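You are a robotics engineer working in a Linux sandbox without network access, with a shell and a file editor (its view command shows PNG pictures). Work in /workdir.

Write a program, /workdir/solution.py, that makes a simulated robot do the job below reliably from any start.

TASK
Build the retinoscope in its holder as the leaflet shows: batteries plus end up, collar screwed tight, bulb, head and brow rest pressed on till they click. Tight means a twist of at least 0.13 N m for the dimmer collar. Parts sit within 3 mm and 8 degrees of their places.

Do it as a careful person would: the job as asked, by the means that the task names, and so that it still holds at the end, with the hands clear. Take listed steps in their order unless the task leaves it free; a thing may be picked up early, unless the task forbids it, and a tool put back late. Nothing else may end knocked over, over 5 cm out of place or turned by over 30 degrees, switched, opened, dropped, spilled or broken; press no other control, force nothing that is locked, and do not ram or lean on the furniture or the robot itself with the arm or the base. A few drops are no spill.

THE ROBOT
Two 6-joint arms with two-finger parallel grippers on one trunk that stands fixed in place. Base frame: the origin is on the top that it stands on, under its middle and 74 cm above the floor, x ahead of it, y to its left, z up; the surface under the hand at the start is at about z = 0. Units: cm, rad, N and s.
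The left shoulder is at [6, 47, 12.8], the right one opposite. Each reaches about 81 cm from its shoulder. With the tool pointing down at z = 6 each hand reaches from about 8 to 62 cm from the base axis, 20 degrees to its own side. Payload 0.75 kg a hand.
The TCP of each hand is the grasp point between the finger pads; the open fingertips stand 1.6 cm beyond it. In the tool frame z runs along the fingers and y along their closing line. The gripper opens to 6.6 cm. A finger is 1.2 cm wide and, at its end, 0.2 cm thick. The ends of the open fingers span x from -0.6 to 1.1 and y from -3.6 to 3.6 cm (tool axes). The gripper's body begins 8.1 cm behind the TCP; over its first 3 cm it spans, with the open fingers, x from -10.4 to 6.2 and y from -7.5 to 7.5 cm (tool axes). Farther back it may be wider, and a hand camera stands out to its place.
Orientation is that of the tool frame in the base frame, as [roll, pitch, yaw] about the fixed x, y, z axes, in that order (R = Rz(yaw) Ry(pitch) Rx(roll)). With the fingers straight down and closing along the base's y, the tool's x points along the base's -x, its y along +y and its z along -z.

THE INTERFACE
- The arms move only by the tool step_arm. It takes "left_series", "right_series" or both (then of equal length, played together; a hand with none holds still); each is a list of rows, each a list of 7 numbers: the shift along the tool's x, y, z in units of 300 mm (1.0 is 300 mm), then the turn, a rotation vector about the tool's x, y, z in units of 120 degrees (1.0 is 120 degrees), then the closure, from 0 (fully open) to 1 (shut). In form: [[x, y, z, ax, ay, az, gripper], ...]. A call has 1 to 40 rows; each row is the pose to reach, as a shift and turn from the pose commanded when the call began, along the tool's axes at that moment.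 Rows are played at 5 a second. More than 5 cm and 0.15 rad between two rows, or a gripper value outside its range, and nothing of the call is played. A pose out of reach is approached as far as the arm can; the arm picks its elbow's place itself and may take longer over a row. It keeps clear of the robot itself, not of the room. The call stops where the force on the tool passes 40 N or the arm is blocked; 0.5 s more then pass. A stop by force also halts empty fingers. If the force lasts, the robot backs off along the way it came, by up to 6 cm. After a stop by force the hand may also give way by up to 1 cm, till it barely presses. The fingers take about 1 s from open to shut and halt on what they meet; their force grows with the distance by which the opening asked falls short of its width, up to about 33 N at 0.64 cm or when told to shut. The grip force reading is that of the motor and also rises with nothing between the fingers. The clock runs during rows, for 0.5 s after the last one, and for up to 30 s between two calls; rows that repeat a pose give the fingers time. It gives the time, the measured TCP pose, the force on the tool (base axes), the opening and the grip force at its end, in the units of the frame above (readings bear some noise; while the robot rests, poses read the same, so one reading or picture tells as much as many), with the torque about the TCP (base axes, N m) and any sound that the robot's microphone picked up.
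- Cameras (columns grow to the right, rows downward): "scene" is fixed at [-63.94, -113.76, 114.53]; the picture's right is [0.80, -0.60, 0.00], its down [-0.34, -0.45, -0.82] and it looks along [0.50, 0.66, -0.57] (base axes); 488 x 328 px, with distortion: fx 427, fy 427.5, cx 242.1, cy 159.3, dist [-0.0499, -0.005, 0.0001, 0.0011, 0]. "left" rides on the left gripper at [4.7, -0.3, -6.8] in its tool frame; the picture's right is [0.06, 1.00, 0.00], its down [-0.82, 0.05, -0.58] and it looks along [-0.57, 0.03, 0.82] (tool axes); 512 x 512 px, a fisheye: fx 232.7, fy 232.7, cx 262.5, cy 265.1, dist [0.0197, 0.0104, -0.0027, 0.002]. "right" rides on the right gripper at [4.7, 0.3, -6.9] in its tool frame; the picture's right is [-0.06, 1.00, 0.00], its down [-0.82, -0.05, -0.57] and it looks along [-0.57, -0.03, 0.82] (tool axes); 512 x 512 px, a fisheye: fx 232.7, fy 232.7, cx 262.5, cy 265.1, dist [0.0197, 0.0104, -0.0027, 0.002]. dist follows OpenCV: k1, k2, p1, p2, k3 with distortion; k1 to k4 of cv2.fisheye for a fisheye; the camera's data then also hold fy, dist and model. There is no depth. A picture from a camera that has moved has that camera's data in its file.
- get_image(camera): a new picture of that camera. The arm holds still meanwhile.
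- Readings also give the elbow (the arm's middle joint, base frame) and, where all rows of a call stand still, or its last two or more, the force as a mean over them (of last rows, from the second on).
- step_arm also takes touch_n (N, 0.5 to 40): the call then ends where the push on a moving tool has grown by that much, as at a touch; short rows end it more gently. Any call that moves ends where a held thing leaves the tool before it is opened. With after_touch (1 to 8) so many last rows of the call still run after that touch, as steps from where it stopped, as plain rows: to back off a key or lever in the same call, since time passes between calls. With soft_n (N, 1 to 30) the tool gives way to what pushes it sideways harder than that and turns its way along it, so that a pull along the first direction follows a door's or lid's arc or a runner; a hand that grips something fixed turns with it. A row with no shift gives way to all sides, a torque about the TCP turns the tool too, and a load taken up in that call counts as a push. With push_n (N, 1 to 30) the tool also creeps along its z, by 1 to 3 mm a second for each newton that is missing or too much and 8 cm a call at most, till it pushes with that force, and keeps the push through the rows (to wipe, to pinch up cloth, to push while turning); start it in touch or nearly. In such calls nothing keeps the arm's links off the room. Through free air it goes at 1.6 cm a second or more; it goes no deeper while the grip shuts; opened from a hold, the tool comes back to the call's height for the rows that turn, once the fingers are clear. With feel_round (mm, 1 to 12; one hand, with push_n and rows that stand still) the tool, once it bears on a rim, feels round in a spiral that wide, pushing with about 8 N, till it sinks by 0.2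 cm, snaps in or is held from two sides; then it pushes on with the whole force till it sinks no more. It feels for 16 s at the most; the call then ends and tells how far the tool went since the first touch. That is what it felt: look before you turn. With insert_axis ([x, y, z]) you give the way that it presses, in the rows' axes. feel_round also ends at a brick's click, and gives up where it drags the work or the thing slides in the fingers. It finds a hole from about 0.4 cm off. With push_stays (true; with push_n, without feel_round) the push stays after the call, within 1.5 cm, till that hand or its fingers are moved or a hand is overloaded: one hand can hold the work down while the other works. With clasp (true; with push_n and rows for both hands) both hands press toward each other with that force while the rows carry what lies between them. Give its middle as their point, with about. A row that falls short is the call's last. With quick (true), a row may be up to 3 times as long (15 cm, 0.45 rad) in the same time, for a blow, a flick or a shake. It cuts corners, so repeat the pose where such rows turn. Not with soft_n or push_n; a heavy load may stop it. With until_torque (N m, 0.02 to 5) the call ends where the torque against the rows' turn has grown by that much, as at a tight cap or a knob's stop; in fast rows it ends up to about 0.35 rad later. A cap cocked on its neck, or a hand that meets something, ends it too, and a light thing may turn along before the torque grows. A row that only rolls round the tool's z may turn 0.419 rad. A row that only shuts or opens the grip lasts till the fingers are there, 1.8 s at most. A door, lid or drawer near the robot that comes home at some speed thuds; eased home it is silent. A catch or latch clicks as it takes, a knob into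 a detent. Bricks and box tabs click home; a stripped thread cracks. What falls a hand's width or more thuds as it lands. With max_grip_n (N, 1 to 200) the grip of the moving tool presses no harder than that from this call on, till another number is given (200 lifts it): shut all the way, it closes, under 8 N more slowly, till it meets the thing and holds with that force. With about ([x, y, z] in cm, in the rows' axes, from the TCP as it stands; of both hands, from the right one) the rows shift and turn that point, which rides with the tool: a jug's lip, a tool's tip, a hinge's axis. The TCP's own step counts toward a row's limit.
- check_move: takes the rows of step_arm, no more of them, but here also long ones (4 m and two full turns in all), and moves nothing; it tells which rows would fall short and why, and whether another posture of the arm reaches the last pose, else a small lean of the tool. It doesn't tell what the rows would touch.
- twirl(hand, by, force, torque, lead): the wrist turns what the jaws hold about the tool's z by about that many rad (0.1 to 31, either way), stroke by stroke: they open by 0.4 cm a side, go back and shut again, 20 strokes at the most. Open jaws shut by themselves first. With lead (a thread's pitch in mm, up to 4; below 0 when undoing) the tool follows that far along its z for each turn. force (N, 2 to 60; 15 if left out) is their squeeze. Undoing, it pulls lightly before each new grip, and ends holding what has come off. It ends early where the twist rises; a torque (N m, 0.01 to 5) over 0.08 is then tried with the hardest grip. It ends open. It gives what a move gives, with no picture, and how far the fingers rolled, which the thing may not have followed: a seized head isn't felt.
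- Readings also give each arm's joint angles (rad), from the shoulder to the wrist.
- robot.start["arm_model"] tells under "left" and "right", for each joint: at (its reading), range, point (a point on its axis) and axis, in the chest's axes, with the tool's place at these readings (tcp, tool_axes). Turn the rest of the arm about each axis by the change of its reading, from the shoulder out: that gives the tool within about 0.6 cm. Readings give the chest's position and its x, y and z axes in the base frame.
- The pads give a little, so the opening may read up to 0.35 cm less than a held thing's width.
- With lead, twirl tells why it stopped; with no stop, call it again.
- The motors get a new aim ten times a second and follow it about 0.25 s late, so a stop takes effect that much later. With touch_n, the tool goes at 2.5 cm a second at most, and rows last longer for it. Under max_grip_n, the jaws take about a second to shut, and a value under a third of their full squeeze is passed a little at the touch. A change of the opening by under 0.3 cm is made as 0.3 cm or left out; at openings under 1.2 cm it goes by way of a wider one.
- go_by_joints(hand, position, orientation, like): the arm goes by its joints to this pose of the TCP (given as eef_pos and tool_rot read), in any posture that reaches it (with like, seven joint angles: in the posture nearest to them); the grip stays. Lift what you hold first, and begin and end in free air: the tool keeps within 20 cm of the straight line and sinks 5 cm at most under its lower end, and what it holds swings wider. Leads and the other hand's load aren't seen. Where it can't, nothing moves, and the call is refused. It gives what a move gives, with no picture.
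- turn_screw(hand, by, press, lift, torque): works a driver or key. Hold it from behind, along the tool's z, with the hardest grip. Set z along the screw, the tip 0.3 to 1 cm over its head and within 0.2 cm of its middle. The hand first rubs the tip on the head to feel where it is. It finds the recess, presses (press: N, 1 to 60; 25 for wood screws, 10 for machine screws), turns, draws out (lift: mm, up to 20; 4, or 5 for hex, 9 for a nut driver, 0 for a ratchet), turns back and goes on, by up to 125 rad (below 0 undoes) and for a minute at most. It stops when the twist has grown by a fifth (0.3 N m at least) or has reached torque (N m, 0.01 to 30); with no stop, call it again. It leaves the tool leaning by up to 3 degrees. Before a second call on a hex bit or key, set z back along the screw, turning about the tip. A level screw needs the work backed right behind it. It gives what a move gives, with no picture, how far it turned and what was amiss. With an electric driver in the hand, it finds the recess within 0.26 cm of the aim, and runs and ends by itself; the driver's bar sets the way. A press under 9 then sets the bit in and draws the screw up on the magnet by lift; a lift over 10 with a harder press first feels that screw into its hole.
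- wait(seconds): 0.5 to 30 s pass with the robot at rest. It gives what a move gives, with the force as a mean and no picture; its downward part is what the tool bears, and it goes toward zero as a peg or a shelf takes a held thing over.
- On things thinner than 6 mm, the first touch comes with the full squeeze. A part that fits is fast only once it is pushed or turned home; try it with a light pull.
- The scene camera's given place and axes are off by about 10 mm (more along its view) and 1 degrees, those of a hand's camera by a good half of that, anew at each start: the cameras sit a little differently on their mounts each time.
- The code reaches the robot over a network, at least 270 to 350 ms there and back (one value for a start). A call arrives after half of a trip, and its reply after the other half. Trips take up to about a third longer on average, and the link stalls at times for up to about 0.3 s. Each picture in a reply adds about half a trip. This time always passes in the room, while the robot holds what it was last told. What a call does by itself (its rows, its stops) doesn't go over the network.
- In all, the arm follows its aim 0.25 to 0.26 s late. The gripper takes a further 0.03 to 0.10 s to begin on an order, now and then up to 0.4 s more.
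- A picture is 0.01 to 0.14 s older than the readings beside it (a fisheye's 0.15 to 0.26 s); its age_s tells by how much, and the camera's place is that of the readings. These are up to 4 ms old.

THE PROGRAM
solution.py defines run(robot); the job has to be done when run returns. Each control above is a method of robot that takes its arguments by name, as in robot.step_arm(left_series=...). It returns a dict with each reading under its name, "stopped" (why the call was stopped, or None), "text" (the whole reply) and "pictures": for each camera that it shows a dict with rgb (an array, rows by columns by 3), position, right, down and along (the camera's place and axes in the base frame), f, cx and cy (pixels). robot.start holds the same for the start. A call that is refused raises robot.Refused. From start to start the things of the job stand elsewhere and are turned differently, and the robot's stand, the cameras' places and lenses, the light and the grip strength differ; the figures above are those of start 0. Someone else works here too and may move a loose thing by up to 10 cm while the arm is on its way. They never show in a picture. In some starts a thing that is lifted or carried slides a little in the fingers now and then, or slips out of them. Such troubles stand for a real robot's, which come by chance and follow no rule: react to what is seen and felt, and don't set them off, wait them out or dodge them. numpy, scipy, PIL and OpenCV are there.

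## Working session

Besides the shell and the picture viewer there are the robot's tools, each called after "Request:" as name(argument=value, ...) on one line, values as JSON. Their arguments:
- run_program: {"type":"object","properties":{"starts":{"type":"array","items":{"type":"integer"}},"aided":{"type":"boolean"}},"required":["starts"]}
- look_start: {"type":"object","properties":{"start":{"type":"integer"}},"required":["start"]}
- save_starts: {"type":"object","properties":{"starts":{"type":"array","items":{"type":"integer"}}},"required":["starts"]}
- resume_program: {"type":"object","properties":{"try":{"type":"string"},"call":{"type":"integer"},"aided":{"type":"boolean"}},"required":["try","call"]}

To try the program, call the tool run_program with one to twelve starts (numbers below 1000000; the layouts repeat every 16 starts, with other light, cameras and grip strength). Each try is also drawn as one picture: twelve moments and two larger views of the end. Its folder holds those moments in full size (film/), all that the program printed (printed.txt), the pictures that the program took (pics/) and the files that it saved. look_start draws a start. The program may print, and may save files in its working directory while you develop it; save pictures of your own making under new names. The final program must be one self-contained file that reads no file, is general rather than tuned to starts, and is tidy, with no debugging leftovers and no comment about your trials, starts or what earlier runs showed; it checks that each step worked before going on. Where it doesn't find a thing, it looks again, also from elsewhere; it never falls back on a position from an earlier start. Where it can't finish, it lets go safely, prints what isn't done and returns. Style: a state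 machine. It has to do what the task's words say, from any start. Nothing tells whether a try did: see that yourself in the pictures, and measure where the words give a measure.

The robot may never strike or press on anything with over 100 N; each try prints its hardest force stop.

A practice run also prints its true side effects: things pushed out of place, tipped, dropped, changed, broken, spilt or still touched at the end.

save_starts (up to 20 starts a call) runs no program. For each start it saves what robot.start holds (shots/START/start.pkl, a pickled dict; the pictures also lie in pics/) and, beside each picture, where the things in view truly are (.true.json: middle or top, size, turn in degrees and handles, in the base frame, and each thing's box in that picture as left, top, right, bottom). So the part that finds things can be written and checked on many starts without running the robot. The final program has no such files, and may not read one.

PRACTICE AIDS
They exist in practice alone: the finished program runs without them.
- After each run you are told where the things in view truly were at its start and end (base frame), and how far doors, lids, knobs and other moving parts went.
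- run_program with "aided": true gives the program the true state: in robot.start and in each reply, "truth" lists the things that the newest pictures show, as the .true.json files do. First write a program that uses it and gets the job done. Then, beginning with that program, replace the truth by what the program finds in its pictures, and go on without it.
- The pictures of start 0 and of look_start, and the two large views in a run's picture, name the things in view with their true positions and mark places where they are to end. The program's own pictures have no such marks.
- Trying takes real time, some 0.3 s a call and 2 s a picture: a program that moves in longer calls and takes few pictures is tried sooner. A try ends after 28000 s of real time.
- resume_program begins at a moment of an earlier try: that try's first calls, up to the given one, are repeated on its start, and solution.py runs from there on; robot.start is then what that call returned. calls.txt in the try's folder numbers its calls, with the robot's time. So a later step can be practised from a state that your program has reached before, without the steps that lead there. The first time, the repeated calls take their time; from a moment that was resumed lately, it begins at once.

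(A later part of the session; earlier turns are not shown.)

```bash
cd /workdir && cat src/f_cell.py src/d_hand.py
```

```text
# ---------------------------------------------------------------- the workplace

PARKS = {'left': pose([26, 30, 24], tool_axes(-45)), 'right': pose([27, -36, 24], tool_axes(30))}
COARSE_FINGER = np.vstack([s.skin(1.2) for s in FINGERS[1]])
RAISE_ARM = np.array([0, -1, 0, 0, 0.6, 0])
SIGHTLINE = unit([-0.27, 0, 1])
OVERVIEWS = {'left': [(22, 8, -50, 15, 28), (18, 4, -115, 20, 30), (24, -4, -80, 25, 32)],
             'right': [(24, -8, 60, 15, 30), (14, -4, 100, 15, 31), (8, -18, 140, 5, 29), (14, -22, 20, 5, 29), (12, -22, -60, -5, 28)]}
CONSPICUOUS = ('sleeve', 'battery', 'head', 'collar', 'handle', 'bulb', 'brow rest')
DRIFT = np.diag(np.r_[[0] * 9, [0.0015] * 3, [0.04] * 3, [0] * 7] ** 2)


class Trouble(Exception):
    """A step did not work."""


def share_of(body, views):
    """The share of the body's edges that these views showed in place."""
    return support([g for view in views for g in view.edges if g.body is body])[1]


class Cell:
    """The two hands, the things that are known to be around, and moves that keep clear of them."""

    def __init__(self, robot):
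        self.robot = robot
        self.hands = [Hand(robot, 'left'), Hand(robot, 'right')]
        self.fixtures = [Body('mast', pose()), Body('backdrop', pose())]
        self.board = self.holder = None
        self.loose, self.stack = [], []
        self.unseen = 12.0      # the height up to which there may be things that are not known
        self.rng = np.random.default_rng(0)

    @property
    def marks(self):
        return [b for b in (self.board, self.holder) if b]

    @property
    def scene(self):
        return self.fixtures + self.marks + self.loose + self.stack

    def without(self, part):
        return [b for b in self.scene if b is not part]

    def other(self, hand):
        return self.hands[hand is self.hands[0]]

    def rooms(self, hand, path, alone=False):
        """Along a path, how far the hand, its load and its arm stay from each kind of hindrance."""
        tools = np.array([hand.true(hand.chain(q)[2], q) for q in path])
        points = [finger_points([hand.width], COARSE_FINGER)[0], BULK_SKIN]
        points += [carry(hand.hold, hand.load.corners[::3])] if hand.load else []
        arms, others = np.array([arm_points(hand, q) for q in path]), self.without(hand.load)
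        far = self.other(hand)
        far = np.vstack([arm_points(far, far.q), carry(far.T, np.vstack([BULK_CORNERS, np.zeros(3)]))])
        near = np.concatenate([arms, spread(tools, np.vstack([BULK_CORNERS, np.zeros(3)]))], 1)
        apart = np.linalg.norm(near[:, :, None] - far, axis=-1).min((1, 2)) - 6 + 99 * alone
        own = np.linalg.norm(spread(tools, PALM[2].corners)[:, :, None] - arms[:, None, 9:], axis=-1).min((1, 2))
        points = spread(tools, np.vstack(points))
        return tools, np.array([room_for(points, others), room_for(arms[:, 3:], others, 7) - 3.5, apart, 3 * (own - 3.3),
                                points[..., 2].min(1) - self.unseen])

    def route(self, hand, q):
        """A path of joint angles to q that keeps clear of things: a lift at both ends, bent further where it has to be."""
        low, high = np.maximum(hand.limits[:, 0] + 0.1, [-9, -9, 0.5, -9, 0.3, -9]), hand.limits[:, 1] - 0.1

        def trial(vias):
            stops = [hand.q, *np.clip(np.reshape(vias, (-1, 6)), low, high), q]
            path = [p for a, b in zip(stops, stops[1:]) for p in hand.sweep(a, b)]
            tools, rooms = self.rooms(hand, [hand.q] + path)
            ends = [rooms[:, [k]] - 0.3 + 0.25 * np.linalg.norm(tools[:, :3, 3] - tools[k, :3, 3], axis=1) for k in (0, -1)]
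            lack = np.maximum(np.minimum(np.minimum(*ends), 2.5) - rooms, 0)
            safe = (rooms[:4] > np.minimum(rooms[:4, [0, -1]].min(1, keepdims=True) - 0.3, 1.0)).all()
            return (lack * (1 + lack)).sum() + 3 * (not safe), safe, path

        tries = []
        for lifts in sorted(itertools.product((0, 0.12, 0.3, 0.55), repeat=2), key=sum):
            vias = [end + lift * RAISE_ARM for end, lift in zip((hand.q, q), lifts)]
            lack, safe, path = trial([via for via, lift in zip(vias, lifts) if lift])
            if not lack:
                return path
            tries.append((lack, safe, path, np.array([vias[0], np.mean(vias, axis=0), vias[1]])))
        best = min(tries, key=lambda t: t[0])
        for _ in range(250):
            change = self.rng.normal(0, [0.2, 0.15, 0.2, 0.3, 0.25, 0.5], (3, 6)) * self.rng.choice([0.25, 0.6, 1.5])
            vias = best[3] + change * (self.rng.random((3, 1)) < 0.5) * (self.rng.random(6) < 0.6)
            best = min(best, (*trial(vias), vias), key=lambda t: t[0])
            if best[0] < 0.3:
                break
        if not best[1]:
            raise Trouble(f'no free way for the {hand.name} hand')
        return best[2]

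    def travel(self, hand, T):
        far = self.other(hand)
        if gap(far.T, PARKS[far.name])[0] > 3 and gap(T, PARKS[hand.name])[0] > 3:
            self.travel(far, PARKS[far.name])
        if hand.follow(self.route(hand, hand.joints(T)))['stopped'] or gap(hand.T, T)[0] > 1.5:
            raise Trouble(f'the {hand.name} hand did not get to its place')

    def shoot(self, hand):
        view = hand.view(hand.picture())
        far = self.other(hand)
        view.blockers += [Body('palm', far.T, PALM + [LENS_BLOCK])] + [Body('palm', f.T, f.solids) for f in fingers_at(far.T, far.width)]
        return view

    def look(self, hand, bodies=(), beliefs=(), view=None):
        """Take a picture, and correct the arm's errors, its load's place and the beliefs about the bodies by it."""
        view, load = view or self.shoot(hand), [hand.load] * bool(hand.load)
        beliefs = list(beliefs) + [self.find_load(view) for _ in load]
        arm = Belief(hand.doubt + DRIFT).link([view] + view.blockers[:2] + load, hand.T[:3, 3], view.basis)
        slid = loose([self.board], (0.04, 0.04, 1e-3), (0.01, 0.01, 0.2))
        view.edges = fit([view], load + list(bodies) + self.marks, self.scene, [arm, slid] + beliefs)
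        held = hand.load.T if load else None
        hand.flaws, hand.doubt = hand.flaws + arm.moved, arm.doubt
        hand.update()
        if load:
            hand.hold = inv(hand.T) @ held
            hand.update()
        return view

    def find_load(self, view):
        """Put the held part where the view shows it, should it have slid or turned between the pads."""
        hand = view.hand
        part, R, pads = hand.load, hand.T[:3, :3], carry(hand.T, [0.33, 0, 0.8])
        before, scene = part.T, self.scene

        def pinched(shift, tilt):
            spread = np.diag(np.r_[shift, 0.03, shift, np.radians([0.4, tilt, 0.5])] ** 2)
            return Belief(spread).link([part], pads, np.kron(np.eye(2), R))

        def settled(T, shift, tilt):
            part.T = T
            found, share = support(fit([view], [part], scene, [pinched(shift, tilt)], (6, 3, 2)))
            return found * share, share, part.T

        first = settled(before, 0.15, 3)
        if first[1] < 0.42:
            along = part.axis * np.sign(-part.axis[2])
            slides = [d * way for way in (along, -EZ) for d in (0.3, 0.6, 0.9, 1.3, 1.7, 2.2)] + [0 * EZ, -0.35 * along, -0.7 * along]
            tries = []
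            for T in [turned(shifted(before, d), about(R[:, 1], a), pads) for d in slides for a in (0, -7, 7, -15, 15, -25, 25, -38, 38)]:
                part.T = T
                tries.append((promise(view, part, scene, 5), T))
            best = max((settled(T, 0.25, 5) for _, T in sorted(tries, key=lambda t: -t[0])[:4]), key=lambda t: t[0])
            if best[0] > 1.3 * first[0]:
                part.T = best[2]
                return pinched(0.3, 5)
        part.T = before
        return pinched(0.12, 2.5)

    def gaze(self, hand, point, heading, lean, distance):
        """The tool's pose from which the camera sees the point, clear of the fingers."""
        R = tool_axes(heading, lean)
        return pose(point - R @ (distance * SIGHTLINE + hand.mount[:3, 3]), R)

    def free(self, hand, T, room=2.2):
        return np.isfinite(hand.strain(T)) and self.rooms(hand, [hand.joints(T)], alone=True)[1].min() > room

    def survey(self, stray):
        """Look over the table with both hands, from places that stray so far from the usual ones."""
        self.unseen, views = 12.0, []
        for hand in self.hands:
            pictures, widths = [], []
            for overview in OVERVIEWS[hand.name]:
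                x, y, heading, lean, distance = overview + self.rng.normal(size=5) * stray * [5, 6, 20, 6, 0]
                places = (self.gaze(hand, np.array([x, y, 0]), heading, lean, distance + more) for more in range(0, 16, 3))
                T = next((T for T in places if self.free(hand, T)), None)
                if T is not None:
                    self.travel(hand, T)
                    hand.grip(OPEN)
                    views.append(self.look(hand) if self.holder else self.shoot(hand))
                    pictures, widths = pictures + [views[-1].picture], widths + [hand.width]
            if hand.mount is hand.nominal:
                hand.grip(3.0)
                hand.mount = find_mount(pictures + [hand.picture()], widths + [hand.width], hand.nominal)
                hand.grip(OPEN)
        if not self.holder or min(share_of(mark, views) for mark in self.marks) < 0.2:
            self.find_marks(views)
        self.unseen = 6.0
        return views

    def find_marks(self, views):
        for view in views:
            view.T = view.tool @ view.hand.mount
        evidence = [Evidence(view, self.fixtures) for view in views]
        marks = [Body(kind, next(Search(kind, evidence, []).rough()), SHAPES[kind][:count]) for kind, count in (('board', 1), ('holder', 2))]
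        arms = [Belief(hand.doubt) for hand in self.hands]
        for view in views:
            arms[self.hands.index(view.hand)].link([view] + view.blockers[:2], view.tool[:3, 3], view.basis)

        def level(mark):
            return loose([mark], (1.5, 1.5, 1e-3), (0.01, 0.01, 8))

        def together(reaches):
            return support(fit(views, marks, self.fixtures + marks, arms + [level(b) for b in marks], reaches))[0]

        together((32, 24, 16, 10, 6, 4))
        boards = [Body('board', marks[0].T @ pose(R=about(EZ, yaw))) for yaw in range(0, 360, 90)]
        marks[0] = max(boards, key=lambda b: np.prod(support(fit(views, [b], self.fixtures + [b], [level(b)], (5, 3)))))
        holders = []
        for yaw in (0, 90):
            marks[1] = Body('holder', marks[1].T @ pose(R=about(EZ, yaw)))
            holders.append((together((16, 10, 6, 4, 3)), marks[1]))
        marks[1] = max(holders, key=lambda h: h[0])[1]
        together((16, 10, 6, 4))
        shakes = [loose([view] + view.blockers[:2], 0.04, 0.1, view.tool[:3, 3]) for view in views]
        groups = fit(views, marks, self.fixtures + marks, arms + shakes + [level(b) for b in marks], (5, 3, 2))
        if min(support([g for g in groups if g.body is mark])[1] for mark in marks) < 0.2:
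            raise Trouble('the board and the holder are not both seen')
        if label_side(marks[1], views) < 0:
            marks[1].T = marks[1].T @ pose(R=about(EZ, 180))
        for hand, arm in zip(self.hands, arms):
            hand.flaws, hand.doubt = hand.flaws + arm.moved, arm.doubt
            hand.update()
        for part in self.stack:
            part.T = marks[1].T @ inv(self.holder.T) @ part.T
        self.board, self.holder = marks
        self.fixtures[1] = find_leaflet(views)

    def find_parts(self, views, kinds):
        """Find these loose parts; a doubtful one waits till the plain ones no longer confuse the search."""
        self.loose, kinds = [], sorted(kinds, key=CONSPICUOUS.index)
        evidence = [Evidence(view, self.scene) for view in views]
        for least in (0.33, 0.22, 0.12):
            for kind in list(kinds):
                part = Search(kind, evidence, self.scene).best()
                if part.share > least and part.fill > 0.05:
                    kinds.remove(kind)
                    self.loose.append(part)
                    for e in evidence:
                        e.add(part)

    def viewpoints(self, part):
        """A hand and two of its poses that show the part well from different sides."""
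        options, points, others = [], carry(part.T, part.corners[::5]), self.without(part)
        for hand in self.hands:
            places = []
            for heading in range(0, 360, 24):
                for lean in (25, 10, -5):
                    for distance in (17, 21, 26):
                        T = self.gaze(hand, part.centre, heading, lean, distance + 0.3 * part.radius)
                        if self.free(hand, T):
                            way = points + np.linspace(0.05, 0.6, 12)[:, None, None] * (carry(T, hand.mount[:3, 3]) - points)
                            hidden = (room_for(np.swapaxes(way, 0, 1), others, 0.5) < 0).mean()
                            places.append((hand.strain(T) + 4 * hidden + (25 - lean) / 30 + (distance - 17) / 8, heading, T))
                            break
            parked = gap(hand.T, PARKS[hand.name])[0] < 3
            for (cost, heading, A), (more, other, B) in itertools.combinations(places, 2):
                apart = min(abs(wrap(heading - other)), 130)
                options.append((cost + more + 0.3 * parked + 4 * (1 - apart / 130) ** 2, hand, [A, B]))
        if not options:
            raise Trouble(f'the {part.kind} cannot be looked at')
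        _, hand, places = min(options, key=lambda option: option[0])
        return hand, sorted(places, key=lambda T: abs(hand.joints(T) - hand.q).max())

    def look_round(self, part):
        """Two close views of the part's place."""
        hand, places = self.viewpoints(part)
        views = []
        for T in places:
            self.travel(hand, T)
            hand.grip(OPEN)
            views.append(self.look(hand))
        return views

    def inspect(self, part):
        """Find the part anew from close by; it may have been moved."""
        views, others = self.look_round(part), self.without(part)
        found = Search(part.kind, [Evidence(view, others) for view in views], others).best(part.centre)
        if found.share < 0.19 or found.fill < (0.1 if found.share < 0.3 else 0.02):
            return None
        if found.kind == 'brow rest':
            find_tab(found, views, others)
        part.T, part.share, part.fill = found.T, found.share, found.fill
        return views

    def refit(self, part, view):
        """Correct a resting part's pose by one more view; tells the share of its edges that show."""
        tries, before = [], part.T
        for reaches in ((3, 2), (8, 4, 2)):
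            part.T = before
            groups = fit([view], [part], self.scene, [loose([part], (0.25, 0.25, 0.02), (0.5, 0.5, 4))], reaches)
            tries.append((support(groups)[1], part.T))
        share, part.T = max(tries, key=lambda t: t[0])
        return share

    def missing(self, views, parts):
        """Those of the parts that the views should show well and do not."""
        gone = []
        for part in parts:
            twin = Body(part.kind, part.T)
            groups = fit(views, [twin], self.without(part) + [twin], [loose([twin], 0.25, 3)], (6, 3))
            found, share = support(groups)
            part.seen = (found, share)
            if share < 0.12 and sum(g.weights.sum() for g in groups) > 30:
                gone.append(part)
        return gone


# ---------------------------------------------------------------- arms

UPPER, FORE, HAND, OPEN = np.array([6.0, 0, 30]), 30.0, 19.97, 6.6
CROOK = np.arctan2(UPPER[0], UPPER[2])
GIVE = np.array([13, 6.3, 5.3, 27, 11, 0]) * 1e-3       # rad that a joint trails for each N m
DRAG = np.array([[0.07, 0.9, 0.85, 0.06, 0.17, 0],      # N m of friction, turning forward and back
                 [0.07, 1.8, 1.1, 0.06, 0.17, 0]])
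FLAWS = np.r_[[0.03] * 6, 0.3, 0.25, 0.15, [0.005] * 3, [0.1] * 3, [0.004] * 3, 0.002, 0.005, 0.015, 0.015]


def dearth(value, least, ample):
    """A cost that is 0 where value is ample, 1 where it is the least allowed, and endless below that."""
    return np.where(value < least, np.inf, np.maximum((ample - value) / (ample - least), 0) ** 2)


def nudged(T, motion):
    return pose(T[:3, 3] + motion[:3], turn(motion[3:]) @ T[:3, :3])


class Hand:
    """One arm: its kinematics, the learnt errors of its readings, and what it holds."""

    def __init__(self, robot, name):
        self.robot, self.name = robot, name
        model = robot.start['arm_model'][name]
        joints = [0, 1, 3, 4, 5, 6]
        self.shoulder = np.array(model['point'][1]) + robot.start['chest position']
        self.signs = np.ones(6) if name == 'right' else np.array([-1, 1, 1, -1, 1, -1.0])
        self.limits = np.array(model['range'])[joints]
        self.flaws, self.doubt = np.zeros(len(FLAWS)), np.diag(FLAWS ** 2)
        self.closure, self.load, self.hold, self.clicks = 0.0, None, None, 0
        self.note(robot.start)
        self.nominal = inv(self.reading) @ View(robot.start['pictures'][name]).read
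        self.mount, self.hues = self.nominal, 0

    def note(self, reply):
        """Take in the readings of a reply."""
        def value(key):
            return np.array(reply[f'{self.name}_{key}'], float)
        self.reading = pose(value('eef_pos'), Rotation.from_euler('xyz', value('tool_rot')).as_matrix())
        self.q = value('joint angles')[[0, 1, 3, 4, 5, 6]] * self.signs
        self.width, self.torque = float(value('gripper_width')), value('ft_torque')
        self.force = value('mean force' if f'{self.name}_mean force' in reply else 'contact_force')
        self.update()

    def update(self):
        self.T = self.true(self.reading, self.q)
        if self.load:
            self.load.T = self.T @ self.hold

    def chain(self, q):
        """The joints' axes, a point on each, and the tool's pose."""
        A = turn(EZ * q[0])
        B, C = A @ turn(EY * q[1]), A @ turn(EY * (q[1] + q[2]))
        D = C @ turn(EZ * q[3])
        E = D @ turn(EY * q[4])
        elbow = self.shoulder + B @ UPPER
        wrist = elbow + FORE * C[:, 2]
        return (np.array([EZ, A[:, 1], A[:, 1], C[:, 2], D[:, 1], E[:, 2]]),
                np.array([self.shoulder, self.shoulder, elbow, wrist, wrist, wrist]),
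                pose(wrist + HAND * E[:, 2], E @ turn(EZ * q[5])))

    def jacobian(self, q):
        axes, points, T = self.chain(q)
        return np.c_[cross(axes, T[:3, 3] - points), axes].T

    def solve(self, T):
        """The joint angles for poses as read, with the wrist bent forward; out of reach the elbow is straight."""
        w = T[..., :3, 3] - HAND * T[..., :3, 2] - self.shoulder
        upper, span = np.linalg.norm(UPPER), np.linalg.norm(w, axis=-1)
        bend = np.arccos(np.clip((span ** 2 - upper ** 2 - FORE ** 2) / (2 * upper * FORE), -1, 1))
        rise = np.arccos(w[..., 2] / span) - np.arctan2(FORE * np.sin(bend), upper + FORE * np.cos(bend))
        waist = np.arctan2(w[..., 1], w[..., 0])
        x, y, z = np.moveaxis(T[..., :3, :3], -2, 0)
        c, s = np.cos(waist)[..., None], np.sin(waist)[..., None]
        x, y = c * x + s * y, c * y - s * x
        c, s = np.cos(rise + bend)[..., None], np.sin(rise + bend)[..., None]
        x, z = c * x - s * z, c * z + s * x
        return np.stack([waist, rise - CROOK, bend + CROOK, np.arctan2(y[..., 2], x[..., 2]),
                         np.arccos(np.clip(z[..., 2], -1, 1)), np.arctan2(z[..., 1], -z[..., 0])], -1)

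    def strain(self, T):
        """How awkward poses are: near the end of the reach, a straight wrist or a joint's stop."""
        q = self.solve(T) - self.flaws[:6]
        room = np.minimum(q - self.limits[:, 0], self.limits[:, 1] - q).min(-1)
        return dearth(q[..., 2] - CROOK, 0.3, 0.65) + dearth(q[..., 4], 0.3, 0.65) + dearth(room, 0.12, 0.4) \
            + dearth(-abs(q[..., 3]), -2.3, -1.5)

    def flaw_basis(self, q):
        """How each kind of error in the arm shifts and turns the tool."""
        axes, points, T = self.chain(q)
        p, R, none = T[:3, 3], T[:3, :3], np.zeros((3, 3))
        J = np.c_[cross(axes, p - points), axes].T
        centres = np.array([(points[1] + points[2]) / 2, (points[2] + points[3]) / 2, points[3] + R @ [-1, 0, 6]])
        sag = [0.08 * cross(-EZ, axes[j]) @ (centres[min(j, 3) - 1:] - points[j]).sum(0) for j in (1, 2, 3, 4)]
        return np.block([[J[:3], R, none, np.eye(3), cross(np.eye(3), p - self.shoulder).T, J[:3, 1:5] * sag],
                         [J[3:], none, R, none, np.eye(3), J[3:, 1:5] * sag]])

    def true(self, reading, q):
        return nudged(reading, self.flaw_basis(q) @ self.flaws)

    def joints(self, T):
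        """The joint angles that truly bring the tool to T."""
        q = self.solve(T)
        for _ in range(3):
            q = self.solve(nudged(T, -self.flaw_basis(q) @ self.flaws))
        return q

    def lag(self):
        """How far each joint's aim is ahead of it, from the motors' torques."""
        axes, points, _ = self.chain(self.q)
        torques = np.r_[cross(axes[:3], points[3] - points[:3]) @ self.force / 100, axes[3:] @ self.torque]
        return -GIVE * torques

    def rows(self, path, ahead=True):
        """Rows that lead the joints along a path, each aim ahead of its joint by what friction takes."""
        start = self.solve(self.reading)
        lag, trail, rows = self.lag(), start.copy(), []
        aim = nudged(self.reading, self.jacobian(start) @ lag)
        for q in path:
            if ahead:
                lag = np.where(q > trail + 0.0015, np.maximum(lag, GIVE * DRAG[0]), lag)
                lag = np.where(q < trail - 0.0015, np.minimum(lag, -GIVE * DRAG[1]), lag)
                trail = np.clip(trail, q - 0.0015, q + 0.0015)
            D = inv(aim) @ nudged(self.chain(q)[2], self.jacobian(q) @ lag)
            rows.append(np.r_[D[:3, 3] / 30, turn_vector(D[:3, :3]) / np.radians(120), self.closure].tolist())
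        return rows

    def call(self, rows, **options):
        reply = self.robot.step_arm(**{self.name + '_series': rows}, **options)
        self.note(reply)
        heard = str(reply.get('heard'))
        self.clicks += heard.count('snap') + heard.count('click') - heard.count('pop')
        return reply

    def follow(self, path, rest=2, ahead=True, **options):
        """Go along a path of joint angles, and rest for some rows."""
        path = list(path) + [path[-1]] * rest
        while True:
            reply, path = self.call(self.rows(path[:40], ahead), **options), path[40:]
            if reply['stopped'] or not path:
                return reply

    def line(self, T, step=2.0):
        """The joint angles along a straight move."""
        length, twist = gap(self.T, T)
        count = int(max(length / step, twist / (2.5 * step))) + 1
        return [self.joints(blend(self.T, T, (k + 1) / count)) for k in range(count)]

    def sweep(self, q0, q1, step=2.8):
        """The joint angles along a move by the joints, easing in and out."""
        poses = [self.chain(q0 + (q1 - q0) * s)[2] for s in np.linspace(0, 1, 9)]
        rate = max(max(d / step, a / (2.2 * step)) for d, a in map(gap, poses, poses[1:])) * 8
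        count = int(max(rate, abs(q1 - q0).max() / 0.15)) + 1
        shares = np.cumsum([0.5] + [1] * (count - 1) + [0.5]) / count
        return [q0 + (q1 - q0) * s for s in shares]

    def move(self, T, step=2.0, **options):
        return self.follow(self.line(T, step), **options)

    def glide(self, T, step=0.25, **options):
        """Go on the way the hand was going, so that friction stays as it is and the move comes out exact."""
        return self.move(T, step, ahead=False, **options)

    def approach(self, T, back, point, within=0.07):
        """Come to T against the direction back, till that point of the tool is on the line of approach."""
        for start in (1.9, 1.5, 1.5, 1.5):
            self.move(shifted(T, (start + 0.7) * back), 0.9, rest=0)
            for share in (start, 0.9, 0.4, 0):
                self.glide(shifted(T, share * back), 0.3, rest=1)
            if np.linalg.norm(cross(carry(self.T, point) - carry(T, point), back)) < within:
                break
            within += 0.015

    def bear(self, T, point, force, rows=3):
        """Aim for T, and so much farther as makes that point of the tool push down harder by force."""
        J, q = self.jacobian(self.q), self.solve(self.reading)
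        torques = J.T @ np.r_[-EZ, cross(self.T[:3, :3] @ point, -EZ)] * force / 100
        change = GIVE * torques + self.joints(T) - self.joints(self.T)
        return self.follow([q + change * (k + 1) / rows for k in range(rows)], ahead=False)

    def relax(self, share=1.0):
        """Bring the aim that share of the way back to where the tool is, so that it presses less or not at all."""
        q, lag = self.solve(self.reading), self.lag()
        self.follow([q - lag * share * k / 4 for k in range(1, 5)], ahead=False)

    def wiggle(self, T, point, degrees):
        """Bearing down lightly, slide that point of the tool to where T has it, twisting to and fro about it."""
        T = shifted(T, (carry(self.T, point) - carry(T, point)) * EZ)
        path = [turned(blend(self.T, T, min(k / 4, 1)), about(EZ, degrees * np.sin(k * np.pi / 4)), carry(T, point))
                for k in range(1, 13)]
        self.follow([self.joints(P) for P in path], rest=1, ahead=False, push_n=2, insert_axis=(-self.T[2, :3]).tolist())

    def roll(self, by, step, **options):
        shares = np.minimum(np.arange(1, abs(by) / step + 3) * step / abs(by), 1)
        return self.call([[0] * 5 + [by * share / np.radians(120), self.closure] for share in shares], **options)

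    def grip(self, width, force=200, rest=1):
        if width < OPEN or self.width < OPEN - 0.2:
            self.closure = float(np.clip(1 - width / OPEN, 0, 1))
            self.call([[0] * 6 + [self.closure]] * (1 + rest), max_grip_n=force)

    def picture(self):
        return self.robot.get_image(camera=self.name)['pictures'][self.name]

    def view(self, picture):
        view = View(picture, self.hues)
        self.reading, self.hues = view.read @ inv(self.nominal), view.hues
        self.update()
        view.T, view.blockers = self.T @ self.mount, fingers_at(self.T, self.width)
        view.hand, view.tool, view.basis = self, self.T, self.flaw_basis(self.q)
        return view
```

```bash
cd /workdir && cat src/*.py exp/lab4.py > solution.py && rm -rf tmp/src_028 && cp -r src tmp/src_028 && python3 -c "import solution" && df -h /workdir | tail -1 && du -sh runs
```

```text
/dev/vda        252G  4.3G   77G   6% /
2.7G	runs
```

Request:
run_program(starts=[1,4,7,8,9,10,11,12,13,15], aided=true)

```text
start 1: the program ran to its end; ended at 1559 s after 597 calls; force stops 0; side effects: none; picture: runs/028_start1/film.png
truly, at the start (base frame, cm): handle holder middle [16.7, 8.8, 1.7], turned 31.0 degrees; retinoscope handle middle [6.1, -19.0, 6.2], turned -113.0 degrees; battery middle [21.1, -23.6, 3.3], turned 159.0 degrees; battery middle [8.4, -27.4, 1.3], turned 178.0 degrees; focusing sleeve middle [17.7, -16.5, 2.3], turned -172.0 degrees; dimmer collar middle [5.2, -24.7, 1.9], turned 96.0 degrees; retinoscope bulb middle [10.7, -12.6, 1.4], turned -96.0 degrees; retinoscope head middle [5.5, -12.9, 2.0], turned 66.0 degrees; brow rest middle [12.7, -19.4, 1.5], turned -133.0 degrees; retinoscope board middle [14.6, -14.6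, 1.4], turned -89.0 degrees; retinoscope leaflet middle [56.5, -2.0, 13.3], turned -77.0 degrees
truly, at the end (base frame, cm): handle holder middle [16.7, 8.8, 1.7], turned 31.0 degrees; retinoscope handle middle [16.7, 8.8, 6.6], turned -91.0 degrees; battery middle [8.4, -27.4, 1.3], turned 178.0 degrees; focusing sleeve middle [17.7, -16.5, 2.3], turned -172.0 degrees; dimmer collar middle [5.2, -24.7, 1.9], turned 96.0 degrees; retinoscope bulb middle [10.7, -12.6, 1.4], turned -96.0 degrees; retinoscope head middle [5.5, -12.9, 2.0], turned 66.0 degrees; brow rest middle [12.7, -19.5, 1.5], turned -133.0 degrees; orange t-shirt middle [30.2, 48.7, 2.8], its own corners (two of the hem, then the upper outer ends) [[23.9, 50.5, 0.2], [26.8, 41.8, 0.2], [29.8, 39.1, 0.1], [25.8, 56.9, 0.1]], the middle of its top edge [40.2, 46.6, 0.2], 20% lying open; retinoscope board middle [14.6, -14.6, 1.4], turned -89.0 degrees

start 4: the program ran to its end; ended at 1325 s after 548 calls; force stops 0; side effects: none; picture: runs/028_start4/film.png
truly, at the start (base frame, cm): handle holder middle [17.7, 6.6, 1.7], turned -44.0 degrees; retinoscope handle middle [20.2, -8.7, 6.2], turned -90.0 degrees; battery middle [0.5, -22.2, 1.3], turned -89.0 degrees; battery middle [14.8, -23.6, 3.3], turned 79.0 degrees; focusing sleeve middle [14.2, -8.7, 2.3], turned -90.0 degrees; dimmer collar middle [20.2, -14.7, 2.3], turned -90.0 degrees; retinoscope bulb middle [8.2, -8.7, 2.5], turned -90.0 degrees; retinoscope head middle [13.5, -15.9, 4.3], turned -180.0 degrees; brow rest middle [5.3, -15.0, 1.5], turned -114.0 degrees; orange t-shirt middle [30.2, 48.7, 2.8], its own corners (two of the hem, then the upper outer ends) [[23.9, 50.5, 0.2], [26.8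, 41.8, 0.2], [29.8, 39.1, 0.1], [25.8, 56.9, 0.1]], the middle of its top edge [40.2, 46.6, 0.2], 20% lying open; retinoscope board middle [14.2, -14.7, 1.4], turned -90.0 degrees
truly, at the end (base frame, cm): handle holder middle [17.7, 6.6, 1.7], turned -44.0 degrees; retinoscope handle middle [17.6, 6.6, 6.6], turned 76.0 degrees; focusing sleeve middle [17.6, 6.6, 14.0], turned -137.0 degrees; dimmer collar middle [17.6, 6.6, 12.6], turned 156.0 degrees; retinoscope head middle [17.6, 6.6, 17.6], turned -43.0 degrees; brow rest middle [17.6, 6.6, 21.3], turned -45.0 degrees; orange t-shirt middle [30.2, 48.7, 2.8], its own corners (two of the hem, then the upper outer ends) [[23.9, 50.5, 0.2], [26.8, 41.8, 0.2], [29.8, 39.1, 0.1], [25.8, 56.9, 0.1]], the middle of its top edge [40.2, 46.6, 0.2], 20% lying open; retinoscope board middle [14.2, -14.6, 1.4], turned -90.0 degrees; retinoscope leaflet middle [50.0, 4.9, 13.3], turned -69.0 degrees

start 7: the program ran to its end; ended at 1599 s after 667 calls; force stops 0; side effects: none; picture: runs/028_start7/film.png
truly, at the start (base frame, cm): handle holder middle [21.5, 7.9, 1.7], turned 23.0 degrees; retinoscope handle middle [20.6, -0.3, 2.5], turned -177.0 degrees; battery middle [7.1, -15.8, 3.3], turned 16.0 degrees; battery middle [15.2, -21.5, 3.3], turned -51.0 degrees; focusing sleeve middle [2.9, -21.2, 1.3], turned -83.0 degrees; dimmer collar middle [21.3, -15.6, 2.3], turned -91.0 degrees; retinoscope bulb middle [14.5, -11.2, 1.4], turned 44.0 degrees; retinoscope head middle [21.2, -21.6, 4.2], turned -91.0 degrees; brow rest middle [12.8, -15.6, 1.5], turned -73.0 degrees; orange t-shirt middle [30.2, 48.7, 2.8], its own corners (two of the hem, then the upper outer ends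) [[23.9, 50.5, 0.2], [26.8, 41.8, 0.2], [29.8, 39.1, 0.1], [25.8, 56.9, 0.1]], the middle of its top edge [40.2, 46.6, 0.2], 20% lying open; retinoscope board middle [15.3, -15.5, 1.4], turned -91.0 degrees; retinoscope leaflet middle [53.3, -5.5, 13.3], turned -74.0 degrees
truly, at the end (base frame, cm): handle holder middle [21.5, 7.9, 1.7], turned 23.0 degrees; retinoscope handle middle [21.5, 7.9, 6.6], turned 81.0 degrees; focusing sleeve middle [21.5, 7.9, 14.0], turned -115.0 degrees; dimmer collar middle [21.5, 7.9, 12.6], turned 121.0 degrees; retinoscope head middle [21.5, 7.9, 17.6], turned 24.0 degrees; brow rest middle [21.5, 7.9, 21.3], turned -156.0 degrees; orange t-shirt middle [30.2, 48.7, 2.8], its own corners (two of the hem, then the upper outer ends) [[23.9, 50.5, 0.2], [26.8, 41.8, 0.2], [29.8, 39.1, 0.1], [25.8, 56.9, 0.1]], the middle of its top edge [40.2, 46.6, 0.2], 20% lying open; retinoscope board middle [15.3, -15.6, 1.4], turned -91.0 degrees; retinoscope leaflet middle [53.3, -5.5, 13.3], turned -74.0 degrees

start 8: the program ran to its end; ended at 1093 s after 348 calls; force stops 0; side effects: none; picture: runs/028_start8/film.png
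truly, at the start (base frame, cm): handle holder middle [21.6, 6.7, 1.7], turned -109.0 degrees; retinoscope handle middle [28.8, -0.5, 1.6], turned 156.0 degrees; battery middle [4.8, -23.4, 3.3], turned -180.0 degrees; battery middle [12.1, -28.3, 1.3], turned -180.0 degrees; focusing sleeve middle [11.3, -8.0, 2.3], turned -11.0 degrees; dimmer collar middle [16.2, -10.9, 2.3], turned 87.0 degrees; retinoscope bulb middle [5.9, -15.1, 1.4], turned -23.0 degrees; retinoscope head middle [17.9, -20.7, 2.0], turned 165.0 degrees; brow rest middle [9.5, -16.2, 1.5], turned 72.0 degrees; orange t-shirt middle [30.2, 48.7, 2.8], its own corners (two of the hem, then the upper outer ends) [[23.9, 50.5, 0.2], [26.7, 41.8, 0.2], [29.8, 39.1, 0.1], [25.8, 56.9, 0.1]], the middle of its top edge [40.1, 46.6, 0.2], 20% lying open
truly, at the end (base frame, cm): handle holder middle [24.7, 12.3, 1.7], turned -108.0 degrees; retinoscope handle middle [27.7, -3.4, 5.4], turned -2.0 degrees; battery middle [0.7, -24.6, 1.3], turned 93.0 degrees; battery middle [12.1, -28.3, 1.3], turned -180.0 degrees; focusing sleeve middle [11.1, -9.0, 2.3], turned -11.0 degrees; dimmer collar middle [16.0, -11.9, 2.3], turned 87.0 degrees; retinoscope bulb middle [5.6, -16.1, 1.4], turned -23.0 degrees; retinoscope head middle [17.6, -21.8, 2.0], turned 164.0 degrees; brow rest middle [9.2, -17.2, 1.5], turned 71.0 degrees; orange t-shirt middle [30.2, 48.7, 2.8], its own corners (two of the hem, then the upper outer ends) [[23.9, 50.5, 0.2], [26.7, 41.8, 0.2], [29.8, 39.1, 0.1], [25.8, 56.9, 0.1]], the middle of its top edge [40.1, 46.6, 0.2], 20% lying open; retinoscope board middle [13.9, -15.7, 1.4], turned -90.0 degrees; retinoscope leaflet middle [51.9, -0.3, 13.3], turned -83.0 degrees

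start 9: the program ran to its end; ended at 1658 s after 701 calls; force stops 1, the hardest at 54 N; side effects: none; picture: runs/028_start9/film.png
truly, at the start (base frame, cm): handle holder middle [20.1, 12.7, 1.7], turned 51.0 degrees; retinoscope handle middle [20.2, -8.7, 6.2], turned -90.0 degrees; battery middle [14.2, -14.7, 3.3], turned -90.0 degrees; battery middle [7.1, -13.2, 3.3], turned -113.0 degrees; focusing sleeve middle [14.2, -8.7, 2.3], turned -90.0 degrees; dimmer collar middle [3.8, -20.8, 2.0], turned -176.0 degrees; retinoscope bulb middle [8.2, -8.7, 2.5], turned -90.0 degrees; retinoscope head middle [10.6, -19.8, 2.0], turned -177.0 degrees; brow rest middle [20.1, -25.8, 0.9], turned -1.0 degrees; retinoscope leaflet middle [55.4, -6.3, 13.3], turned -75.0 degrees; retinoscope board middle [14.2, -14.7, 1.4], turned -90.0 degrees
truly, at the end (base frame, cm): handle holder middle [20.1, 12.7, 1.7], turned 50.0 degrees; retinoscope handle middle [20.1, 12.7, 6.6], turned -72.0 degrees; focusing sleeve middle [20.1, 12.7, 14.0], turned -41.0 degrees; dimmer collar middle [20.1, 12.7, 12.6], turned 14.0 degrees; retinoscope head middle [20.1, 12.7, 17.6], turned 52.0 degrees; brow rest middle [20.1, 12.7, 21.3], turned 52.0 degrees; orange t-shirt middle [30.2, 48.7, 2.8], its own corners (two of the hem, then the upper outer ends) [[23.9, 50.5, 0.2], [26.8, 41.8, 0.2], [29.8, 39.1, 0.1], [25.8, 56.9, 0.1]], the middle of its top edge [40.2, 46.6, 0.2], 20% lying open; retinoscope board middle [14.2, -14.8, 1.4], turned -90.0 degrees; retinoscope leaflet middle [55.4, -6.3, 13.3], turned -75.0 degrees

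start 10: the program ran to its end; ended at 1322 s after 586 calls; force stops 0; side effects: none; picture: runs/028_start10/film.png
truly, at the start (base frame, cm): handle holder middle [20.8, 4.0, 1.7], turned -95.0 degrees; retinoscope handle middle [19.6, -8.6, 6.2], turned -90.0 degrees; battery middle [5.6, -12.2, 3.3], turned 159.0 degrees; battery middle [13.6, -20.6, 3.3], turned -50.0 degrees; focusing sleeve middle [13.6, -8.6, 2.3], turned -90.0 degrees; dimmer collar middle [19.6, -14.6, 2.3], turned -90.0 degrees; retinoscope head middle [19.6, -20.6, 4.2], turned -90.0 degrees; brow rest middle [5.4, -23.2, 1.5], turned -163.0 degrees; orange t-shirt middle [30.2, 48.7, 2.8], its own corners (two of the hem, then the upper outer ends) [[23.9, 50.5, 0.2], [26.8, 41.8, 0.2], [29.8, 39.1, 0.1], [25.8, 56.9, 0.1]], the middle of its top edge [40.2, 46.6, 0.2], 20% lying open; retinoscope leaflet middle [50.5, 6.2, 13.3], turned -108.0 degrees
truly, at the end (base frame, cm): handle holder middle [20.7, 4.0, 1.7], turned -95.0 degrees; retinoscope handle middle [20.8, 4.0, 6.6], turned -154.0 degrees; focusing sleeve middle [20.8, 4.0, 14.0], turned 175.0 degrees; dimmer collar middle [20.8, 4.0, 12.6], turned -15.0 degrees; retinoscope head middle [20.8, 4.0, 17.6], turned -93.0 degrees; brow rest middle [20.8, 4.0, 21.3], turned -94.0 degrees; orange t-shirt middle [30.2, 48.7, 2.8], its own corners (two of the hem, then the upper outer ends) [[23.9, 50.5, 0.2], [26.8, 41.8, 0.2], [29.8, 39.1, 0.1], [25.8, 56.9, 0.1]], the middle of its top edge [40.2, 46.6, 0.2], 20% lying open; retinoscope board middle [13.6, -14.6, 1.4], turned -90.0 degrees; retinoscope leaflet middle [50.5, 6.2, 13.3], turned -108.0 degrees

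start 11: the program ran to its end; ended at 1658 s after 688 calls; force stops 0; side effects: none; picture: runs/028_start11/film.png
truly, at the start (base frame, cm): handle holder middle [21.7, 9.3, 1.7], turned -60.0 degrees; retinoscope handle middle [21.4, -7.9, 6.2], turned -92.0 degrees; battery middle [19.8, -13.1, 3.3], turned -98.0 degrees; battery middle [1.7, -20.2, 1.3], turned 89.0 degrees; focusing sleeve middle [15.4, -7.8, 2.3], turned -92.0 degrees; dimmer collar middle [8.8, -12.6, 2.3], turned 66.0 degrees; retinoscope bulb middle [14.6, -15.9, 1.4], turned 81.0 degrees; retinoscope head middle [21.1, -19.9, 4.2], turned -92.0 degrees; brow rest middle [12.7, -23.6, 1.4], turned 31.0 degrees; retinoscope leaflet middle [52.8, -2.5, 13.3], turned -81.0 degrees; retinoscope board middle [15.3, -13.8, 1.4], turned -92.0 degrees
truly, at the end (base frame, cm): handle holder middle [21.7, 9.3, 1.7], turned -60.0 degrees; retinoscope handle middle [21.7, 9.3, 6.6], turned 177.0 degrees; focusing sleeve middle [21.7, 9.3, 14.0], turned 19.0 degrees; dimmer collar middle [21.7, 9.3, 12.6], turned 112.0 degrees; retinoscope head middle [21.7, 9.3, 17.6], turned -58.0 degrees; brow rest middle [34.7, 10.1, 0.7], turned 152.0 degrees; orange t-shirt middle [30.2, 48.7, 2.8], its own corners (two of the hem, then the upper outer ends) [[23.9, 50.5, 0.2], [26.8, 41.8, 0.2], [29.8, 39.1, 0.1], [25.8, 56.9, 0.1]], the middle of its top edge [40.2, 46.6, 0.2], 20% lying open; retinoscope board middle [15.2, -13.7, 1.4], turned -92.0 degrees; retinoscope leaflet middle [52.8, -2.5, 13.3], turned -81.0 degrees

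start 12: the program ran to its end; ended at 2130 s after 801 calls; force stops 0; side effects: none; picture: runs/028_start12/film.png
truly, at the start (base frame, cm): handle holder middle [15.7, -2.5, 1.7], turned 42.0 degrees; retinoscope handle middle [7.5, -23.2, 6.2], turned 37.0 degrees; battery middle [12.9, -23.6, 3.3], turned -86.0 degrees; battery middle [10.3, -30.3, 3.3], turned -167.0 degrees; focusing sleeve middle [12.5, -17.6, 2.3], turned -86.0 degrees; dimmer collar middle [18.9, -23.1, 2.3], turned -86.0 degrees; retinoscope bulb middle [16.2, -19.0, 1.5], turned -141.0 degrees; retinoscope head middle [19.3, -29.1, 4.2], turned -86.0 degrees; brow rest middle [5.5, -31.2, 1.5], turned -90.0 degrees; orange t-shirt middle [30.2, 38.7, 2.8], its own corners (two of the hem, then the upper outer ends) [[23.9, 40.5, 0.2], [26.8, 31.8, 0.2], [29.8, 29.1, 0.1], [25.8, 46.9, 0.1]], the middle of its top edge [40.2, 36.6, 0.2], 20% lying open
truly, at the end (base frame, cm): handle holder middle [15.7, -2.5, 1.7], turned 42.0 degrees; retinoscope handle middle [15.7, -2.5, 6.6], turned -78.0 degrees; focusing sleeve middle [15.7, -2.5, 14.0], turned -52.0 degrees; dimmer collar middle [15.7, -2.5, 12.6], turned 22.0 degrees; retinoscope head middle [15.7, -2.5, 17.6], turned 42.0 degrees; brow rest middle [5.5, -31.2, 1.5], turned -90.0 degrees; orange t-shirt middle [30.2, 38.7, 2.8], its own corners (two of the hem, then the upper outer ends) [[23.9, 40.5, 0.2], [26.8, 31.8, 0.2], [29.8, 29.1, 0.1], [25.8, 46.9, 0.1]], the middle of its top edge [40.2, 36.6, 0.2], 20% lying open; retinoscope board middle [12.9, -23.6, 1.4], turned -86.0 degrees; retinoscope leaflet middle [56.7, -11.5, 13.3], turned -83.0 degrees

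start 13: the program ran to its end; ended at 1209 s after 510 calls; force stops 0; side effects: none; picture: runs/028_start13/film.png
truly, at the start (base frame, cm): handle holder middle [19.2, 5.6, 1.7], turned 48.0 degrees; retinoscope handle middle [20.2, -8.7, 6.2], turned -90.0 degrees; battery middle [14.2, -14.7, 3.3], turned -90.0 degrees; battery middle [9.3, -11.3, 3.3], turned 27.0 degrees; focusing sleeve middle [14.2, -8.7, 2.3], turned -90.0 degrees; dimmer collar middle [20.2, -14.7, 2.3], turned -90.0 degrees; retinoscope bulb middle [10.5, -24.0, 1.4], turned 82.0 degrees; retinoscope head middle [3.1, -23.3, 1.2], turned 13.0 degrees; brow rest middle [8.2, -16.9, 1.5], turned 176.0 degrees; orange t-shirt middle [30.2, 48.7, 2.8], its own corners (two of the hem, then the upper outer ends) [[23.9, 50.5, 0.2], [26.7, 41.8, 0.2], [29.8, 39.1, 0.1], [25.8, 56.9, 0.1]], the middle of its top edge [40.1, 46.6, 0.2], 20% lying open; retinoscope board middle [14.2, -14.7, 1.4], turned -90.0 degrees
truly, at the end (base frame, cm): handle holder middle [19.2, 5.6, 1.7], turned 48.0 degrees; retinoscope handle middle [19.2, 5.7, 6.6], turned 107.0 degrees; focusing sleeve middle [19.3, 5.6, 14.0], turned 79.0 degrees; dimmer collar middle [19.2, 5.7, 12.6], turned -33.0 degrees; retinoscope head middle [19.2, 5.7, 17.6], turned 54.0 degrees; brow rest middle [19.2, 5.7, 21.3], turned 49.0 degrees; orange t-shirt middle [30.2, 48.7, 2.8], its own corners (two of the hem, then the upper outer ends) [[23.9, 50.5, 0.2], [26.7, 41.8, 0.2], [29.8, 39.1, 0.1], [25.8, 56.9, 0.1]], the middle of its top edge [40.1, 46.6, 0.2], 20% lying open; retinoscope board middle [14.2, -14.8, 1.4], turned -90.0 degrees; retinoscope leaflet middle [48.3, 0.4, 13.3],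 turned -76.0 degrees

start 15: the program ran to its end; ended at 1308 s after 556 calls; force stops 0; side effects: none; picture: runs/028_start15/film.png
truly, at the start (base frame, cm): handle holder middle [18.7, 10.5, 1.7], turned 132.0 degrees; retinoscope handle middle [20.5, -8.5, 6.2], turned -93.0 degrees; battery middle [14.2, -14.2, 3.3], turned -93.0 degrees; battery middle [5.3, -12.9, 3.3], turned -146.0 degrees; focusing sleeve middle [20.5, -22.8, 2.3], turned 98.0 degrees; dimmer collar middle [20.1, -16.6, 2.3], turned -93.0 degrees; retinoscope bulb middle [16.2, -23.9, 1.4], turned -13.0 degrees; retinoscope head middle [10.9, -19.9, 2.0], turned 164.0 degrees; brow rest middle [4.9, -21.5, 1.5], turned 16.0 degrees; orange t-shirt middle [30.2, 48.7, 2.8], its own corners (two of the hem, then the upper outer ends) [[23.9, 50.5, 0.2], [26.7, 41.8, 0.2], [29.8, 39.1, 0.1], [25.8, 56.9, 0.1]], the middle of its top edge [40.1, 46.6, 0.2], 20% lying open
truly, at the end (base frame, cm): handle holder middle [18.7, 10.5, 1.7], turned 131.0 degrees; retinoscope handle middle [18.7, 10.5, 6.6], turned -168.0 degrees; focusing sleeve middle [18.7, 10.5, 14.0], turned -142.0 degrees; dimmer collar middle [18.7, 10.5, 12.6], turned 159.0 degrees; retinoscope head middle [18.7, 10.5, 17.6], turned 133.0 degrees; brow rest middle [18.7, 10.5, 21.3], turned 132.0 degrees; orange t-shirt middle [30.2, 48.7, 2.8], its own corners (two of the hem, then the upper outer ends) [[23.9, 50.5, 0.2], [26.7, 41.8, 0.2], [29.8, 39.1, 0.1], [25.8, 56.9, 0.1]], the middle of its top edge [40.1, 46.6, 0.2], 20% lying open; retinoscope board middle [14.2, -14.2, 1.4], turned -93.0 degrees; retinoscope leaflet middle [60.1, -9.0, 13.3], turned -88.0 degrees
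```

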